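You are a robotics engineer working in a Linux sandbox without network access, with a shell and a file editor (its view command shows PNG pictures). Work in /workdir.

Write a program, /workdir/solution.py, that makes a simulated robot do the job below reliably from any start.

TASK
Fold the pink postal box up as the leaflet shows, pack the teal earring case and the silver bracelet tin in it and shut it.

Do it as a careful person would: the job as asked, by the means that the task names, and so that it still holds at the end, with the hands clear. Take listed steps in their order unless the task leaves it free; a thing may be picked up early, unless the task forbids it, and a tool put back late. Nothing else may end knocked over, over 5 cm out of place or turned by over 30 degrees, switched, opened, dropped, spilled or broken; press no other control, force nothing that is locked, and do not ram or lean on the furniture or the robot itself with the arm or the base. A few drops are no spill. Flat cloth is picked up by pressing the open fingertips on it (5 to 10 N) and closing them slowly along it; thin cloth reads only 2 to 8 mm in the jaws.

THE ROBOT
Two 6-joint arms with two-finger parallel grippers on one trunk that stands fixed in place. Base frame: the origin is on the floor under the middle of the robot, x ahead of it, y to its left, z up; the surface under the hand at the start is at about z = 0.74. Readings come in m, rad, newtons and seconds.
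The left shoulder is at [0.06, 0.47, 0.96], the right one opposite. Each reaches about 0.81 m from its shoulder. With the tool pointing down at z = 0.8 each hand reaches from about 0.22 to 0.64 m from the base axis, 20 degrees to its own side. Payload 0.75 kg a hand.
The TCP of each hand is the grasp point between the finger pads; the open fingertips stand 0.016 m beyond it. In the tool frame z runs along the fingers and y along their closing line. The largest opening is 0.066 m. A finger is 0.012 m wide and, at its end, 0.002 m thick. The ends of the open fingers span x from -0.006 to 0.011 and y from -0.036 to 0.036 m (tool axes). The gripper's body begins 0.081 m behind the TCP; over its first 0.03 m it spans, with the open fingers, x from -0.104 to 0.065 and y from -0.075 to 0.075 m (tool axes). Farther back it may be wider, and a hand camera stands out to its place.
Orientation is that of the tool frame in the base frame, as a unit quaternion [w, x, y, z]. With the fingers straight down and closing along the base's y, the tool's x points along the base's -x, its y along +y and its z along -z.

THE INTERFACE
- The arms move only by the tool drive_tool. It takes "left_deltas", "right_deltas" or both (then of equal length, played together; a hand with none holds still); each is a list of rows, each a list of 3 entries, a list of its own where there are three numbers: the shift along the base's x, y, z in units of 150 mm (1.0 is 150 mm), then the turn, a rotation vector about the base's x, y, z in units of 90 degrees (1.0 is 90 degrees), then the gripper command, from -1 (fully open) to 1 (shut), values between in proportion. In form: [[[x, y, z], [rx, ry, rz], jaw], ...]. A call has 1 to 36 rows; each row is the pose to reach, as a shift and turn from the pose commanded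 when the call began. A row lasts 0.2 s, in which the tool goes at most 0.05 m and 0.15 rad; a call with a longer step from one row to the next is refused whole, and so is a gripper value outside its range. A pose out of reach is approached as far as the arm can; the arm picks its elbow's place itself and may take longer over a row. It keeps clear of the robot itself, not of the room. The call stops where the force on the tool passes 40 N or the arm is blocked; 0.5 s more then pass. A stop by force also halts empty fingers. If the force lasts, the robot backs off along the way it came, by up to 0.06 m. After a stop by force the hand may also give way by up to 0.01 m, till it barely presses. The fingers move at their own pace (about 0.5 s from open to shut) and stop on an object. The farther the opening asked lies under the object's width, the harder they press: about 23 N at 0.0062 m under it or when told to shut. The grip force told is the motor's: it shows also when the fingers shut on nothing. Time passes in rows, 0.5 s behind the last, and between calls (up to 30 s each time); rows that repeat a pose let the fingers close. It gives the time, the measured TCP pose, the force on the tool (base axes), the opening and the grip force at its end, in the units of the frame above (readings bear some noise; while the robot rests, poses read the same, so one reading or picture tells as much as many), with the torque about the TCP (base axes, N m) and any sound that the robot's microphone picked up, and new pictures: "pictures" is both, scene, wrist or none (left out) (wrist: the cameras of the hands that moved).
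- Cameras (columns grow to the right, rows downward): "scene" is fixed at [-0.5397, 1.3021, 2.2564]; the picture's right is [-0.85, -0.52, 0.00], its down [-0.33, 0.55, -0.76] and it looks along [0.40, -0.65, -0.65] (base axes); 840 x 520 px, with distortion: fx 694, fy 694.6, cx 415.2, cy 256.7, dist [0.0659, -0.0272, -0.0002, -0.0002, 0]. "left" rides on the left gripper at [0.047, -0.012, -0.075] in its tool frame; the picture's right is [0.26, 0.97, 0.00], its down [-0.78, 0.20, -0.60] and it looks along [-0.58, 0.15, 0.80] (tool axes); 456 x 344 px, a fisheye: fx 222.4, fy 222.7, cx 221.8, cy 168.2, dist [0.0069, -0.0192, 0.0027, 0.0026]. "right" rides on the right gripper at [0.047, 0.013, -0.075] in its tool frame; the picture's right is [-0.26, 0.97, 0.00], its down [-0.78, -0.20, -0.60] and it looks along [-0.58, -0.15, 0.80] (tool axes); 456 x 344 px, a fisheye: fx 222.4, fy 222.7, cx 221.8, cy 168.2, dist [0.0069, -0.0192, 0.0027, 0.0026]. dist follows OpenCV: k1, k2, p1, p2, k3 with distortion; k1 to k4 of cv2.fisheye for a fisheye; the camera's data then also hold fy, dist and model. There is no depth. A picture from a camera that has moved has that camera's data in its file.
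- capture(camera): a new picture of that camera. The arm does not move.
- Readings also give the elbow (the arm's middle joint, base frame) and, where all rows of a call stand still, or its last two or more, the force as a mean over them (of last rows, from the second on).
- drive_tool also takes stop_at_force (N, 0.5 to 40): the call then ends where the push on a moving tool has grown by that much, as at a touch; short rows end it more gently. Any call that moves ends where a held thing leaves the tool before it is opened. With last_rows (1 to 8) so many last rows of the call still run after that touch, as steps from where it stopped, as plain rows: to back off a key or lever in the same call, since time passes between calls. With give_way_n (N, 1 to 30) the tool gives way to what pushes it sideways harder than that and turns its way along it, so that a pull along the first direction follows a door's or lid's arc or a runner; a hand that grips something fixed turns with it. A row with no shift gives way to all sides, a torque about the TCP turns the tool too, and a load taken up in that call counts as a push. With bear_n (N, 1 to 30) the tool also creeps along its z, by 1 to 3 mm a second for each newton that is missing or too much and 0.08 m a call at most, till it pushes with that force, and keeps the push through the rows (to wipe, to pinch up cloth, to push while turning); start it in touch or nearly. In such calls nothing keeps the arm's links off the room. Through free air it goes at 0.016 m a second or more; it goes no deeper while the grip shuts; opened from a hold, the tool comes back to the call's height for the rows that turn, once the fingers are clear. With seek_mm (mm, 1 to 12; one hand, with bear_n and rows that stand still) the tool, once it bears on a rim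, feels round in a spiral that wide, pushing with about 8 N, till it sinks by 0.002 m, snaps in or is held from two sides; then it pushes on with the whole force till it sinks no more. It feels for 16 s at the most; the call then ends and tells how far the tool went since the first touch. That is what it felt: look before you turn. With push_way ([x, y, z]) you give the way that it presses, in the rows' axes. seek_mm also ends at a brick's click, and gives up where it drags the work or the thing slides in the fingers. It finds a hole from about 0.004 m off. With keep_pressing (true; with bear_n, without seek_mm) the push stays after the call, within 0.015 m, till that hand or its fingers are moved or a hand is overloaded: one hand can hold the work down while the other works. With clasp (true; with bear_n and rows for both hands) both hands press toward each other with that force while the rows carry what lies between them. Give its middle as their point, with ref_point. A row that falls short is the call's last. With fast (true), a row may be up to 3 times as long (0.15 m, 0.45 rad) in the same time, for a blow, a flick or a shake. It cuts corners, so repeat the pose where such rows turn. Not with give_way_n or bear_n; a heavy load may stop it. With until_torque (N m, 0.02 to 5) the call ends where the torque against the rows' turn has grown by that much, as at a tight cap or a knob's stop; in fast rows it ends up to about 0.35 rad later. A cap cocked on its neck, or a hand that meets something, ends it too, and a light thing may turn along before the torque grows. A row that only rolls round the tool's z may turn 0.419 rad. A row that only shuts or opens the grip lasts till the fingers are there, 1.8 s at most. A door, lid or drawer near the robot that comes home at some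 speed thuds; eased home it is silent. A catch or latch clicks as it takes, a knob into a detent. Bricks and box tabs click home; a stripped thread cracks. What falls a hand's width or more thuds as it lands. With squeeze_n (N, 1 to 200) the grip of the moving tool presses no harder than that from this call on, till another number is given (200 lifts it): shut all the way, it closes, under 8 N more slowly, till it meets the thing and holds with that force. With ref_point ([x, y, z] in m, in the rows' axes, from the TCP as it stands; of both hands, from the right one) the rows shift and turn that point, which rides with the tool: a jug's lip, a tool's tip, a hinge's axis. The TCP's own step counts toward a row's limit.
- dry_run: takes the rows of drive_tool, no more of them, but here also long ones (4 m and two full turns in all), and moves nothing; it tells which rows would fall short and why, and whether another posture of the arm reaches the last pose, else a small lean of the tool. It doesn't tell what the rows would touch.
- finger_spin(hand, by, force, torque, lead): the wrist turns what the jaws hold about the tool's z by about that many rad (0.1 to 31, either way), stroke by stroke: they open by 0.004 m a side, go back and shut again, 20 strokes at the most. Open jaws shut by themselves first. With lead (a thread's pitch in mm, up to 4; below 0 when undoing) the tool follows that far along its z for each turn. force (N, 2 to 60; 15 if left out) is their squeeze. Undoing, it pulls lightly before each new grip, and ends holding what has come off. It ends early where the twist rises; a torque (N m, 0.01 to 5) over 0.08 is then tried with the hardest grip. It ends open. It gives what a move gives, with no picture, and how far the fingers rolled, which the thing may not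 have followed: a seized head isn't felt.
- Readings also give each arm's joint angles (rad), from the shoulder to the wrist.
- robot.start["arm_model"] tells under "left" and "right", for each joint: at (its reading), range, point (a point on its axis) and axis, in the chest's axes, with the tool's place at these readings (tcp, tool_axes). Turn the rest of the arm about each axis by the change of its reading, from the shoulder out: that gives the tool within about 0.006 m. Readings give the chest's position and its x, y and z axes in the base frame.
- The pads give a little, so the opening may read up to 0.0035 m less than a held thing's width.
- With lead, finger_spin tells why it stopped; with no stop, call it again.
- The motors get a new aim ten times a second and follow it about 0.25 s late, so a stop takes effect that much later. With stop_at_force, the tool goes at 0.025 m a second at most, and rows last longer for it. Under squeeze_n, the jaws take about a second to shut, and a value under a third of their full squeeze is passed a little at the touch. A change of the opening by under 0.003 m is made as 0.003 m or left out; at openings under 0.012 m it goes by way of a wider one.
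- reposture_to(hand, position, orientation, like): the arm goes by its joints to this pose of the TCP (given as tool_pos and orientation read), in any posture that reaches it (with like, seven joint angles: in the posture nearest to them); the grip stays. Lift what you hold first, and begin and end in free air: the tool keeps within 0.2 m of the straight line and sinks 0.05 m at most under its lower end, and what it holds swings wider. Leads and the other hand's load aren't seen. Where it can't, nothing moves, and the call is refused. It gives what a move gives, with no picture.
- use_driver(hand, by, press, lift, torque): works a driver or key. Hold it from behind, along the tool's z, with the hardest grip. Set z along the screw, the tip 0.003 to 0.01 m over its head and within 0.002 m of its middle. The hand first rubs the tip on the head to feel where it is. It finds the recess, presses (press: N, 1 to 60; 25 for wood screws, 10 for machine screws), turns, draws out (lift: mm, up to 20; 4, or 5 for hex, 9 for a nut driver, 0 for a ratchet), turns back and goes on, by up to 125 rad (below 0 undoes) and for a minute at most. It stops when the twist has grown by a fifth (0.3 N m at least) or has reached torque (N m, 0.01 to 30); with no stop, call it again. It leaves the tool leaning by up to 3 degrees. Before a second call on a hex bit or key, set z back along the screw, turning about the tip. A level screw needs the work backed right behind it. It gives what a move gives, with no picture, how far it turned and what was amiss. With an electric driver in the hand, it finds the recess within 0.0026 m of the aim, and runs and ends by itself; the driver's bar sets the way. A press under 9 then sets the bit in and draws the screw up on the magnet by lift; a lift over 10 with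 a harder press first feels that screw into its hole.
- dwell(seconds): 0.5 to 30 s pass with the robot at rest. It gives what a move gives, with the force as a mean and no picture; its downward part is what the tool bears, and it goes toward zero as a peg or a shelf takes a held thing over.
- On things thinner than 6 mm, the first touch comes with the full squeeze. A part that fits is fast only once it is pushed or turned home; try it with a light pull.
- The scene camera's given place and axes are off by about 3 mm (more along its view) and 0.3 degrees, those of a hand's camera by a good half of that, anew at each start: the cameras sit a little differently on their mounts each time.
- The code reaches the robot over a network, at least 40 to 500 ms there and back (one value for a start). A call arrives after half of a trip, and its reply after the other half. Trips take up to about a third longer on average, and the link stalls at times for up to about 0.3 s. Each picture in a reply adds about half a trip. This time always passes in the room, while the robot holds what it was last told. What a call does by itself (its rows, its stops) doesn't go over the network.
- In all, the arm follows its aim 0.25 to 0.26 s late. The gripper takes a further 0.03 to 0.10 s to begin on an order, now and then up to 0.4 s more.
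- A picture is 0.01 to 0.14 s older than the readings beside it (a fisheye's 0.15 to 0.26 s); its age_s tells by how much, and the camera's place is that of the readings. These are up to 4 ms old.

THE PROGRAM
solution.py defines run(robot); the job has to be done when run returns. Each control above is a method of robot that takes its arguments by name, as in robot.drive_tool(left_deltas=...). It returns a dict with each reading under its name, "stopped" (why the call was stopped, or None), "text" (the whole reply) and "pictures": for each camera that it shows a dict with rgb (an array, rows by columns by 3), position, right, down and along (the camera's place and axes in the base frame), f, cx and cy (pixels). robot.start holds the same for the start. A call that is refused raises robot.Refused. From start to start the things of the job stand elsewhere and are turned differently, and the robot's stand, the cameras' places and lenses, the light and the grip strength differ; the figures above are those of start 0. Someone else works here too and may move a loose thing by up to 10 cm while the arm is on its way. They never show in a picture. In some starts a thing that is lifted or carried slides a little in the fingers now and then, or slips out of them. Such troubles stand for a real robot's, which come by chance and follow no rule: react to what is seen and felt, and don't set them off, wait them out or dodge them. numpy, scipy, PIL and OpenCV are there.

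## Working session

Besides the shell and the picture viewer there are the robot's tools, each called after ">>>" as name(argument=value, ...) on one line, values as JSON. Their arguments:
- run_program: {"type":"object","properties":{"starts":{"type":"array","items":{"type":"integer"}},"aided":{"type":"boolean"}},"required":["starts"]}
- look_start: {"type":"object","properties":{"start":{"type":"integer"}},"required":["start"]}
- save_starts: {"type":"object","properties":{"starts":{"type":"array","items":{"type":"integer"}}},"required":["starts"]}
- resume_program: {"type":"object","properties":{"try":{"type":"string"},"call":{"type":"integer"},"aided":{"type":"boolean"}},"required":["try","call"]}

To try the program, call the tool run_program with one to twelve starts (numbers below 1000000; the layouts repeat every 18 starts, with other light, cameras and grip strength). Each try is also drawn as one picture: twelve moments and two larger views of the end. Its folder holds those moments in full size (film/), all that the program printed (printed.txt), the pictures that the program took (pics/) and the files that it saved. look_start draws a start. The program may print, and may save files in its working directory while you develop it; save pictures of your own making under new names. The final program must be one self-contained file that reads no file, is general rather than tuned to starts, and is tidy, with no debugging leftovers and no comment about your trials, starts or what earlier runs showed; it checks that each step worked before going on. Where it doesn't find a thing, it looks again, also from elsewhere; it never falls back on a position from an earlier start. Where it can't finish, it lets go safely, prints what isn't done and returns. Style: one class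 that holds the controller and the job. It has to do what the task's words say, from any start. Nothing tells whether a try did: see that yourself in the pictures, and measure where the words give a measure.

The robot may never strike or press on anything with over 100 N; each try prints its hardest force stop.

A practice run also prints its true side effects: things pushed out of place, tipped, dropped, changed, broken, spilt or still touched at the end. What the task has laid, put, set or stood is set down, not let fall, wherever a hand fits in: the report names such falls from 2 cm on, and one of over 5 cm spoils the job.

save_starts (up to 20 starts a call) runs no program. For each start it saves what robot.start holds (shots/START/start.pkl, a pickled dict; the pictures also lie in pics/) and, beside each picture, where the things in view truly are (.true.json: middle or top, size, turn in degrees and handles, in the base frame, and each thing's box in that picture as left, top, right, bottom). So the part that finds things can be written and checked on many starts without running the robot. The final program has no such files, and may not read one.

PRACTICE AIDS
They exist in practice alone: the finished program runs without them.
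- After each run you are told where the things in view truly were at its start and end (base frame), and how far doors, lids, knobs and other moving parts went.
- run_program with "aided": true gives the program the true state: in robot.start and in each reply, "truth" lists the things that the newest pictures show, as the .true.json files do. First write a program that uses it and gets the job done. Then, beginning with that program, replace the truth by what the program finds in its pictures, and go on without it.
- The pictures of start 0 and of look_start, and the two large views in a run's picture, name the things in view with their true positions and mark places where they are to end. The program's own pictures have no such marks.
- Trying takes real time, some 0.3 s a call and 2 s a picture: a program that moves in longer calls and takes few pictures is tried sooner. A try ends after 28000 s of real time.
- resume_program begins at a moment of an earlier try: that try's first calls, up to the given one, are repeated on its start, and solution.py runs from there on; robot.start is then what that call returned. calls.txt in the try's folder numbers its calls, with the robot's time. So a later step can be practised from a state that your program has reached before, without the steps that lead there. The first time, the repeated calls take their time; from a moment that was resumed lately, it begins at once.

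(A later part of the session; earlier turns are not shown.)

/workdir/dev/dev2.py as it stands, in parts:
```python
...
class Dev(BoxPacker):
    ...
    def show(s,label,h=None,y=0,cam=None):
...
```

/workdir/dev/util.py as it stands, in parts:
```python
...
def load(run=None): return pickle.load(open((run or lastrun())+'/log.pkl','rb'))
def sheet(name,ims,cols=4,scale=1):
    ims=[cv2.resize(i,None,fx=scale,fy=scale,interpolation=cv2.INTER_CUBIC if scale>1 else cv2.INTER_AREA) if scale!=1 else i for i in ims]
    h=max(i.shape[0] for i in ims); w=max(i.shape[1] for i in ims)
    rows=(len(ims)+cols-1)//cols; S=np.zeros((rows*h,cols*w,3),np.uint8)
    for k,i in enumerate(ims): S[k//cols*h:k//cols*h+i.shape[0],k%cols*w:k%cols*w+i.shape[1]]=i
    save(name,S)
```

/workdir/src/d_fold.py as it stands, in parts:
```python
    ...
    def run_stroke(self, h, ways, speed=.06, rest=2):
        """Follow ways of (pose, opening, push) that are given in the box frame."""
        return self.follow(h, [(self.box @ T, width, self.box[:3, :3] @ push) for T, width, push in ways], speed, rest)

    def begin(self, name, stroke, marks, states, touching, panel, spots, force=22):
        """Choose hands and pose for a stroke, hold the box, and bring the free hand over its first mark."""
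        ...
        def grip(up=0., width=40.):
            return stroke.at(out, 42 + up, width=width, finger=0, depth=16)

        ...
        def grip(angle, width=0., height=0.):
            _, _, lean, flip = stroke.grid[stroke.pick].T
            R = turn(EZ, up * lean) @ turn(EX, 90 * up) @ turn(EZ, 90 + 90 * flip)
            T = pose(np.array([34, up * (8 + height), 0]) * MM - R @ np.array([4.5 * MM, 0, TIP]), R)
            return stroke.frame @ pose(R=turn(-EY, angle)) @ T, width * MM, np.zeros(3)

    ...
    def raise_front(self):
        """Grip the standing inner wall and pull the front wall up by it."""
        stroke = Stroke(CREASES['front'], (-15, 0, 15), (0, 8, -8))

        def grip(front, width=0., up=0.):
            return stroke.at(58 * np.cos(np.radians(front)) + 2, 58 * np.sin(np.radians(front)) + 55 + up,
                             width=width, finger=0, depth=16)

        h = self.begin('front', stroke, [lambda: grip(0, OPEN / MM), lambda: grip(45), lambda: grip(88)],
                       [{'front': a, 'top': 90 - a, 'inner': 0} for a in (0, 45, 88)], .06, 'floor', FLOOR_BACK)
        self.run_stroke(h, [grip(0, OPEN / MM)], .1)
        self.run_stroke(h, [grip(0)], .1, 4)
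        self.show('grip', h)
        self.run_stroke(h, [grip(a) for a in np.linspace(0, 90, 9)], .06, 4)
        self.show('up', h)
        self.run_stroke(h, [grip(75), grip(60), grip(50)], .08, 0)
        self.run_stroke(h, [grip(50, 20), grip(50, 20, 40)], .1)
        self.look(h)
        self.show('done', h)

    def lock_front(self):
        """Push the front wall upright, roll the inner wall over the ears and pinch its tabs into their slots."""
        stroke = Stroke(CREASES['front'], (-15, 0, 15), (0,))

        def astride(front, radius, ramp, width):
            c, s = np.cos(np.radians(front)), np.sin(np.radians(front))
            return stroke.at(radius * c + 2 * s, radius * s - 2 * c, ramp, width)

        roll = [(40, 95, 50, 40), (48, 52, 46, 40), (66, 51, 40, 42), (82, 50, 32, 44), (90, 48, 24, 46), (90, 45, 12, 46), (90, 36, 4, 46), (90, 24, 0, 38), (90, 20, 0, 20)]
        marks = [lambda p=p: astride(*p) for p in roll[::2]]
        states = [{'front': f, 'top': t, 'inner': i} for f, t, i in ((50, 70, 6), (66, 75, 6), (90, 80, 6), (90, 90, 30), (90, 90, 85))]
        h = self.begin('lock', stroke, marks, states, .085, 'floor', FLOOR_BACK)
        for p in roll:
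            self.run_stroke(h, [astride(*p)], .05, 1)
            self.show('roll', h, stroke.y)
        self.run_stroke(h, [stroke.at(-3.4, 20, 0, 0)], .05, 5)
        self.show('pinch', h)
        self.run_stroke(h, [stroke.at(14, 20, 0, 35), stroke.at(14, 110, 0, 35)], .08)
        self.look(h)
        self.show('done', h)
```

>>> resume_program(try="032_start3", call=285, aided=true)

```text
start 3: the program ran to its end; ended at 615 s after 41 calls; force stops 0; side effects: post box is still touched; picture: runs/033_start3/film.png
truly, at the start (base frame, m): pink postal box middle [0.387, 0.05, 0.741], turned 160.0 degrees; teal earring case middle [0.391, -0.354, 0.757], turned 170.0 degrees; pink postal box inside top [0.387, 0.048, 0.743], turned 160.0 degrees; silver bracelet tin middle [0.366, -0.441, 0.757], turned 164.0 degrees; pink postal box back wall middle [0.356, -0.035, 0.741], turned to -0.0 degrees (shut 90.0, open 0.0); grey order pad middle [0.378, -0.398, 0.744], turned 164.0 degrees; pink postal box right side middle [0.279, 0.09, 0.741], turned to -0.0 degrees (shut 90.0, open 0.0); pink postal box right back ear middle [0.248, 0.008, 0.741], turned to 0.0 degrees (shut 90.0, open 0.0); pink postal box front wall middle [0.419, 0.135, 0.741], turned to -0.0 degrees (shut 90.0, open 0.0); pink postal box left side middle [0.496, 0.01, 0.741], turned to -0.0 degrees (shut 90.0, open 0.0); pink postal box lid flap middle [0.298, -0.191, 0.741], turned to -0.0 degrees (shut 90.0, open 0.0); pink postal box lid middle [0.326, -0.115, 0.741], turned to -0.0 degrees (shut 90.0, open 0.0); pink postal box right front ear middle [0.309, 0.172, 0.741], turned to -0.0 degrees (shut 90.0, open 0.0); pink postal box left back ear middle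 [0.465, -0.072, 0.741], turned to 0.0 degrees (shut 90.0, open 0.0); pink postal box wall top middle [0.43, 0.165, 0.741], turned to -0.0 degrees (shut 90.0, open 0.0); pink postal box left lid wing middle [0.421, -0.154, 0.741], turned to 0.0 degrees (shut 90.0, open 0.0)
truly, at the end (base frame, m): pink postal box middle [0.379, 0.02, 0.741], turned 172.0 degrees; pink postal box inside top [0.379, 0.018, 0.743], turned 172.0 degrees; pink postal box right back ear middle [0.309, -0.03, 0.775], turned to 89.0 degrees (shut 90.0, open 0.0); pink postal box back wall middle [0.367, -0.07, 0.741], turned to 0.2 degrees (shut 90.0, open 0.0); pink postal box inner wall middle [0.395, 0.136, 0.799], turned to 1.5 degrees (shut 90.0, open 0.0); pink postal box left back ear middle [0.432, -0.048, 0.775], turned to 86.5 degrees (shut 90.0, open 0.0); pink postal box right side middle [0.288, 0.032, 0.77], turned to 80.1 degrees (shut 90.0, open 0.0); pink postal box right front ear middle [0.325, 0.086, 0.775], turned to 90.9 degrees (shut 90.0, open 0.0); pink postal box left side middle [0.469, 0.008, 0.77], turned to 81.1 degrees (shut 90.0, open 0.0); pink postal box wall top middle [0.395, 0.135, 0.767], turned to 64.2 degrees (shut 90.0, open 0.0); pink postal box left front ear middle [0.448, 0.069, 0.775], turned to 89.5 degrees (shut 90.0, open 0.0); pink postal box front wall middle [0.391, 0.108, 0.752], turned to 22.0 degrees (shut 90.0, open 0.0); pink postal box lid middle [0.355, -0.155, 0.742], turned to -0.2 degrees (shut 90.0, open 0.0); pink postal box right lid wing middle [0.253, -0.144, 0.742], turned to 0.1 degrees (shut 90.0, open 0.0); pink postal box left lid wing middle [0.457, -0.171, 0.742], turned to 0.4 degrees (shut 90.0, open 0.0); pink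 postal box lid flap middle [0.344, -0.235, 0.742], turned to -0.0 degrees (shut 90.0, open 0.0)
truly, parts that move: pink postal box back wall turns from 90 (shut) to 0 (open) degrees: -0 at the start, -0 to 0.2 on the way, 0.2 at the end; pink postal box right side turns from 90 (shut) to 0 (open) degrees: -0 at the start, -0 to 80.2 on the way, 80.1 at the end; pink postal box right back ear turns from 90 (shut) to 0 (open) degrees: 0 at the start, 0 to 89.8 on the way, 89 at the end; pink postal box front wall turns from 90 (shut) to 0 (open) degrees: -0 at the start, -0.1 to 77.4 on the way, 22 at the end; pink postal box left side turns from 90 (shut) to 0 (open) degrees: -0 at the start, -0 to 81.3 on the way, 81.1 at the end; pink postal box lid flap turns from 90 (shut) to 0 (open) degrees: -0 at the start, -0 to -0 on the way, -0 at the end; pink postal box lid turns from 90 (shut) to 0 (open) degrees: -0 at the start, -0.2 to -0 on the way, -0.2 at the end; pink postal box right front ear turns from 90 (shut) to 0 (open) degrees: -0 at the start, -0 to 99.1 on the way, 90.9 at the end
PLAN front left [0. 0. 0. 1.] cost -0.1 hold [ 0. 34.] z[ 0.1 -0.5 -0.8]
grip  #290 box 0,-0,-0.1 s+=79 eB+=90 s-=80 eF+=91 eB-=87 top=83 inner=6 eF-=90 | l [   1.2 -119.7   41.5] F[-1.  2. -1.] w2
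up    #292 box 0,1,-0.3 front=77 top=17 inner=-2 | l [  0.1 -70.6  97.7] F[ 8. -9. -2.] w2
done  #296 box 0,0,0.0 front=38 top=46 inner=3 | l [  -0.4 -100.3  126.1] F[-3.  2. -1.] w20
PLAN lock left [  0.   0. -15.   1.] cost 4.0 hold [21. 29.] z[ 0.2 -0.8 -0.6]
roll  #305 box 0,-0,0.0 front=26 top=60 inner=5 | l [   4.  -144.4   47.7] F[ 7. -2.  3.] w40
roll  #307 box -0,1,-0.6 front=25 top=75 inner=2 | l [  -2.  -120.7   28.4] F[  9. -12.   7.] w41
roll  #309 box -1,3,-1.5 front=41 top=69 inner=-2 | l [  -2.8 -110.6   42.3] F[  5. -11.   4.] w41
roll  #311 box -2,3,-1.5 front=56 top=75 inner=-7 | l [ -4.1 -95.3  52.1] F[ 11. -14.  14.] w46
roll  #313 box -2,3,-1.5 front=67 inner=-10 | l [ -4.2 -84.4  57.1] F[ 11. -13.  16.] w46
roll  #315 box -2,3,-1.6 top=86 inner=-10 | l [ -4.4 -83.5  57.7] F[  9. -13.  16.] w46
roll  #317 box -2,3,-1.6 front=63 top=102 inner=-10 | l [ -4.5 -85.8  55.2] F[ 13. -16.  23.] w47
roll  #319 box -2,3,-1.7 front=66 eF+=96 eF-=94 | l [ -4.4 -83.1  56.3] F[ 17. -17.  30.] w46
roll  #321 box -3,8,-2.3 s+=80 front=18 s-=81 eF+=91 top=128 inner=-1 eF-=90 | l [  -4.  -110.5   36.6] F[ 1. -8.  9.] w25
pinch #323 box -3,17,-2.9 front=-0 top=127 | l [ -6.  -87.9  33.1] F[ 3. -8. 10.] w12
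done  #326 box 0,0,0.0 front=22 top=64 inner=2 | l [  3.6 -77.3 110.5] F[-4.  4. -1.] w35
```

```bash
cd /workdir/dev; python viz.py 33 x 292 296 305 307 309 311 313 317 319 0,-80,60,2; cd ..; python - <<'E'
import sys; sys.path.insert(0,'dev')
import util,glob
log,_=util.load(glob.glob('runs/033*')[0])
E={e[3]['n']:e for e in log[1:]}
util.sheet('w',[(lambda r:r['pictures']['left']['rgb'] if 'pictures' in r else r['rgb'])(E[n][2]) for n in (296,305,307,309,313,319)],3)
E
```

```text
(no output)
```

View /workdir/pics/viz.png

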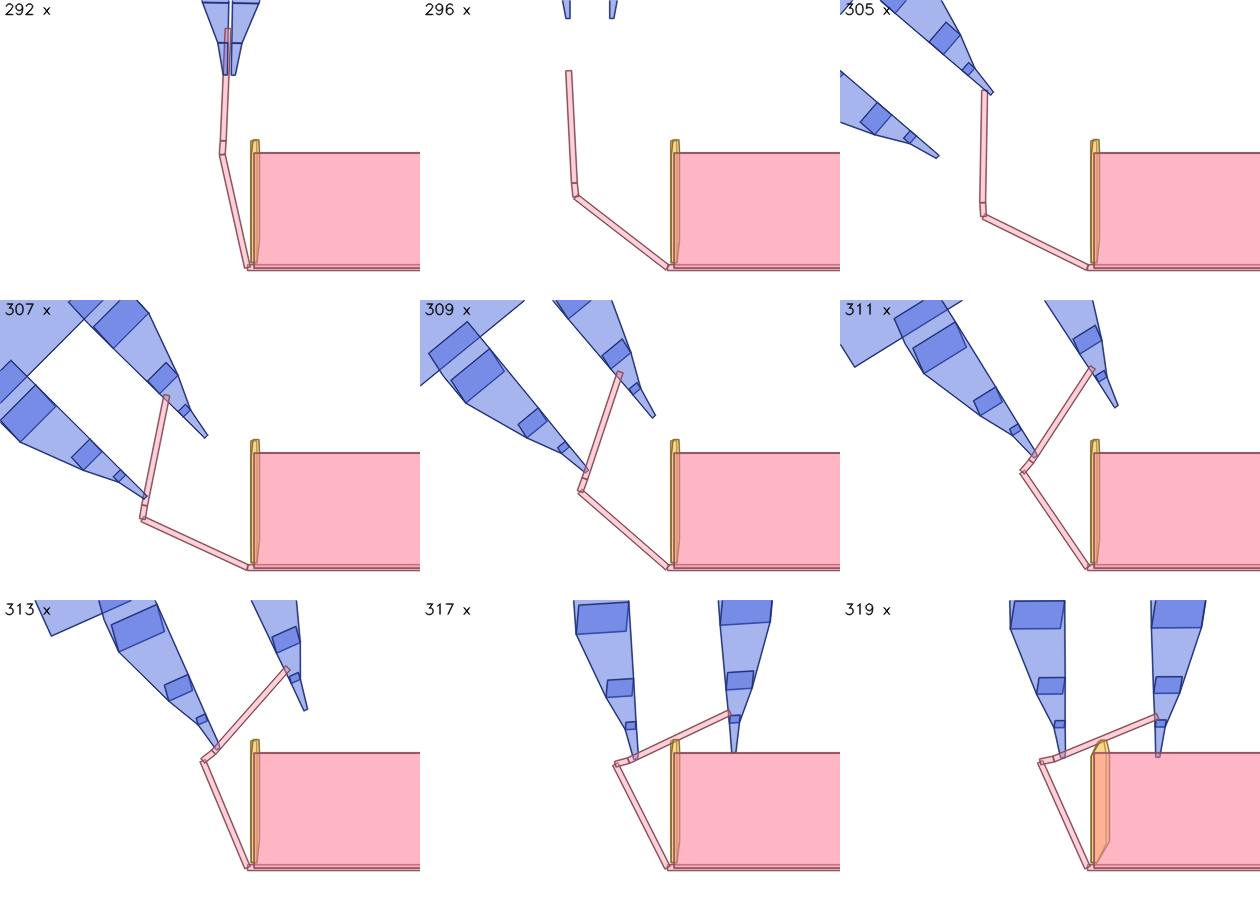

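```bash
cd /workdir; python - <<'E'
p='src/d_fold.py'; t=open(p).read()
a=t.index("        def astride"); b=t.index("        self.run_stroke(h, [stroke.at(-3.4")
t=t[:a]+'''        roll = [(115, 30, 45, 56), (52, 29, 45, 58), (42, 31, 45, 52), (33, 36, 45, 46), (18, 45, 40, 44), (0, 47, 30, 44),
                (0, 47, 15, 46), (0, 38, 4, 46), (1, 26, 0, 38), (1, 20, 0, 20)]
        marks = [lambda p=p: stroke.at(*p) for p in roll[:1] + roll[1::2]]
        states = [{}] + [{'front': f, 'top': t, 'inner': i} for f, t, i in ((55, 70, 6), (60, 80, 6), (90, 70, 6), (90, 90, 30), (90, 90, 75))]
        h = self.begin('lock', stroke, marks, states, .085, 'floor', FLOOR_BACK)
        for p in roll:
            self.run_stroke(h, [stroke.at(*p)], .05, 1)
            self.show('roll', h, stroke.y)
'''+t[b:]
t=t.replace("self.run_stroke(h, [grip(a) for a in np.linspace(0, 90, 9)], .06, 4)","self.run_stroke(h, [grip(a, 0, -a / 30) for a in np.linspace(0, 97, 9)], .06, 4)")
open(p,'w').write(t)
E

```

```text
(no output)
```

>>> resume_program(try="032_start3", call=285, aided=true)

```text
start 3: the program ran to its end; ended at 615 s after 43 calls; force stops 1, the hardest at 40 N; side effects: post box is still touched; picture: runs/034_start3/film.png
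truly, at the start (base frame, m): pink postal box middle [0.387, 0.05, 0.741], turned 160.0 degrees; teal earring case middle [0.391, -0.354, 0.757], turned 170.0 degrees; pink postal box inside top [0.387, 0.048, 0.743], turned 160.0 degrees; silver bracelet tin middle [0.366, -0.441, 0.757], turned 164.0 degrees; pink postal box back wall middle [0.356, -0.035, 0.741], turned to -0.0 degrees (shut 90.0, open 0.0); grey order pad middle [0.378, -0.398, 0.744], turned 164.0 degrees; pink postal box right side middle [0.279, 0.09, 0.741], turned to -0.0 degrees (shut 90.0, open 0.0); pink postal box right back ear middle [0.248, 0.008, 0.741], turned to 0.0 degrees (shut 90.0, open 0.0); pink postal box front wall middle [0.419, 0.135, 0.741], turned to -0.0 degrees (shut 90.0, open 0.0); pink postal box left side middle [0.496, 0.01, 0.741], turned to -0.0 degrees (shut 90.0, open 0.0); pink postal box lid flap middle [0.298, -0.191, 0.741], turned to -0.0 degrees (shut 90.0, open 0.0); pink postal box lid middle [0.326, -0.115, 0.741], turned to -0.0 degrees (shut 90.0, open 0.0); pink postal box right front ear middle [0.309, 0.172, 0.741], turned to -0.0 degrees (shut 90.0, open 0.0); pink postal box left back ear middle [0.465, -0.072, 0.741], turned to 0.0 degrees (shut 90.0, open 0.0); pink postal box wall top middle [0.43, 0.165, 0.741], turned to -0.0 degrees (shut 90.0, open 0.0); pink postal box left lid wing middle [0.421, -0.154, 0.741], turned to 0.0 degrees (shut 90.0, open 0.0)
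truly, at the end (base frame, m): pink postal box middle [0.38, 0.036, 0.741], turned 175.0 degrees; pink postal box inside top [0.379, 0.034, 0.743], turned 175.0 degrees; pink postal box right back ear middle [0.312, -0.017, 0.775], turned to 90.1 degrees (shut 90.0, open 0.0); pink postal box back wall middle [0.372, -0.055, 0.742], turned to 0.0 degrees (shut 90.0, open 0.0); pink postal box inner wall middle [0.386, 0.11, 0.816], turned to 18.7 degrees (shut 90.0, open 0.0); pink postal box left back ear middle [0.437, -0.029, 0.775], turned to 87.5 degrees (shut 90.0, open 0.0); pink postal box right side middle [0.288, 0.043, 0.77], turned to 80.2 degrees (shut 90.0, open 0.0); pink postal box wall top middle [0.388, 0.131, 0.791], turned to 59.9 degrees (shut 90.0, open 0.0); pink postal box right front ear middle [0.322, 0.098, 0.775], turned to 91.2 degrees (shut 90.0, open 0.0); pink postal box left side middle [0.471, 0.028, 0.77], turned to 80.3 degrees (shut 90.0, open 0.0); pink postal box front wall middle [0.386, 0.115, 0.765], turned to 52.9 degrees (shut 90.0, open 0.0); pink postal box left front ear middle [0.447, 0.09, 0.775], turned to 87.7 degrees (shut 90.0, open 0.0); pink postal box lid middle [0.365, -0.14, 0.742], turned to 0.0 degrees (shut 90.0, open 0.0); pink postal box right lid wing middle [0.262, -0.134, 0.742], turned to 0.1 degrees (shut 90.0, open 0.0); pink postal box left lid wing middle [0.467, -0.152, 0.742], turned to 0.4 degrees (shut 90.0, open 0.0); pink postal box lid flap middle [0.358, -0.221, 0.742], turned to -0.0 degrees (shut 90.0, open 0.0)
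truly, parts that move: pink postal box back wall turns from 90 (shut) to 0 (open) degrees: -0 at the start, -0 to 0.2 on the way, 0 at the end; pink postal box right side turns from 90 (shut) to 0 (open) degrees: -0 at the start, -0 to 81 on the way, 80.2 at the end; pink postal box right back ear turns from 90 (shut) to 0 (open) degrees: 0 at the start, 0 to 90.4 on the way, 90.1 at the end; pink postal box front wall turns from 90 (shut) to 0 (open) degrees: -0 at the start, -0 to 93.7 on the way, 52.9 at the end; pink postal box left side turns from 90 (shut) to 0 (open) degrees: -0 at the start, -0 to 81.1 on the way, 80.3 at the end; pink postal box lid flap turns from 90 (shut) to 0 (open) degrees: -0 at the start, -0 to -0 on the way, -0 at the end; pink postal box lid turns from 90 (shut) to 0 (open) degrees: -0 at the start, -0 to -0 on the way, 0 at the end; pink postal box right front ear turns from 90 (shut) to 0 (open) degrees: -0 at the start, -0 to 116.6 on the way, 91.2 at the end
PLAN front left [0. 0. 0. 1.] cost -0.1 hold [ 0. 34.] z[ 0.1 -0.5 -0.8]
grip  #290 box 0,-0,-0.1 s+=79 eB+=90 s-=80 eF+=91 eB-=87 top=83 inner=6 eF-=90 | l [   0.6 -119.7   41.7] F[ 2. -2. -2.] w2
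up    #292 box 0,1,-0.2 front=88 top=12 inner=-8 | l [ -0.5 -58.8  98.8] F[-1.  0.  5.] w2
done  #296 box 0,0,-0.0 front=43 top=42 inner=-0 | l [  0.2 -99.9 126. ] F[-2.  2. -1.] w20
PLAN lock left [15.  0.  0.  1.] cost 2.3 hold [14. 19.] z[ 0.2 -0.8 -0.6]
roll  #305 box -0,0,0.0  | l [  16.4 -180.6   25.8] F[ 5. -1.  3.] w56
roll  #307 box 0,0,0.1 front=61 top=69 inner=1 | l [  14.5 -118.5   26.4] F[ 6. -4.  3.] w59
roll  #309 box 0,0,0.1 front=64 top=77 inner=2 | l [  14.7 -110.8   26.3] F[ 6. -5.  4.] w52
roll  #311 box 0,0,0.1 front=63 top=79 | l [  14.  -105.6   29.6] F[-0. -3. -4.] w46
roll  #313 box 0,0,0.1 front=70 top=78 | l [ 13.2 -89.3  40.8] F[ 0. -2. -4.] w46
roll  #315 box 0,0,0.0 s+=80 front=86 eF+=104 top=73 eF-=104 | l [ 13.1 -74.8  44.6] F[ 6. -8.  3.] w43
roll  #317 box 0,0,0.0 front=92 s-=81 eF+=114 top=65 inner=11 eF-=113 | l [ 11.9 -73.3  53.8] F[ 10. -12.  11.] w46
roll  #319 box -0,1,-0.0 front=94 eF+=115 top=47 inner=37 eF-=114 | l [ 12.1 -73.1  59.6] F[ 15. -19.  25.] w44
   >> 320 stops so far: 1, the hardest at 40 N
   >> 320 stopped in row 3 (left hand): the force on the tool passed its limit at 40 N (the readings are from after the stop); the commanded pose is now the mea
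STOP stopped in row 3 (left hand): the force on the tool passed its limit at 40 N (the readings are from after the stop); the commanded pose is now the measured one []
roll  #321 box -1,1,0.0 top=49 inner=35 | l [ 13.  -70.1  62.3] F[ 1. -2.  5.] w38
   >> 322 stops so far: 1, the hardest at 40 N
roll  #323 box -1,1,-0.1 eF+=116 top=54 inner=29 eF-=116 | l [ 13.2 -65.1  61.2] F[ 3.  0. 37.] w23
   >> 324 stops so far: 1, the hardest at 40 N
pinch #325 box -2,2,-0.1 front=93 eB-=88 top=54 eF-=117 | l [ 13.3 -32.6  63.7] F[ 8. -3. 25.] w0
   >> 326 stops so far: 1, the hardest at 40 N
done  #328 box 0,0,-0.0 front=53 eF+=91 top=60 inner=19 eF-=88 | l [ 13.5 -54.1 120. ] F[-1.  1. -1.] w35
```

```bash
cd /workdir; ls; ls src dev; wc -l src/* dev/*; ls runs | tail -10
```

```text
dev
pics
runs
shots
snaps
solution.py
src
start0
dev:
__pycache__
_all.py
a1.py
a2.py
a3.py
a4.py
a5.py
a6.py
a7.py
base0.py
core.py
dev2.py
devbase.py
e1.py
e2.py
fit0.py
kin.py
off.py
t1.py
t2.py
util.py
viz.py

src:
a_head.py
b_arm.py
c_plan.py
d_fold.py
    191 src/a_head.py
    177 src/b_arm.py
    163 src/c_plan.py
    175 src/d_fold.py
      0 dev/__pycache__
    706 dev/_all.py
     18 dev/a1.py
     34 dev/a2.py
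     11 dev/a3.py
     11 dev/a4.py
     17 dev/a5.py
     12 dev/a6.py
     12 dev/a7.py
     24 dev/base0.py
    272 dev/core.py
    102 dev/dev2.py
    104 dev/devbase.py
     22 dev/e1.py
     28 dev/e2.py
     41 dev/fit0.py
     18 dev/kin.py
     22 dev/off.py
     17 dev/t1.py
      6 dev/t2.py
     44 dev/util.py
     38 dev/viz.py
   2265 total
025_start3
026_start3
027_start3
028_start3
029_start3
030_start3
031_start3
032_start3
033_start3
034_start3wc: dev/__pycache__: Is a directory
```

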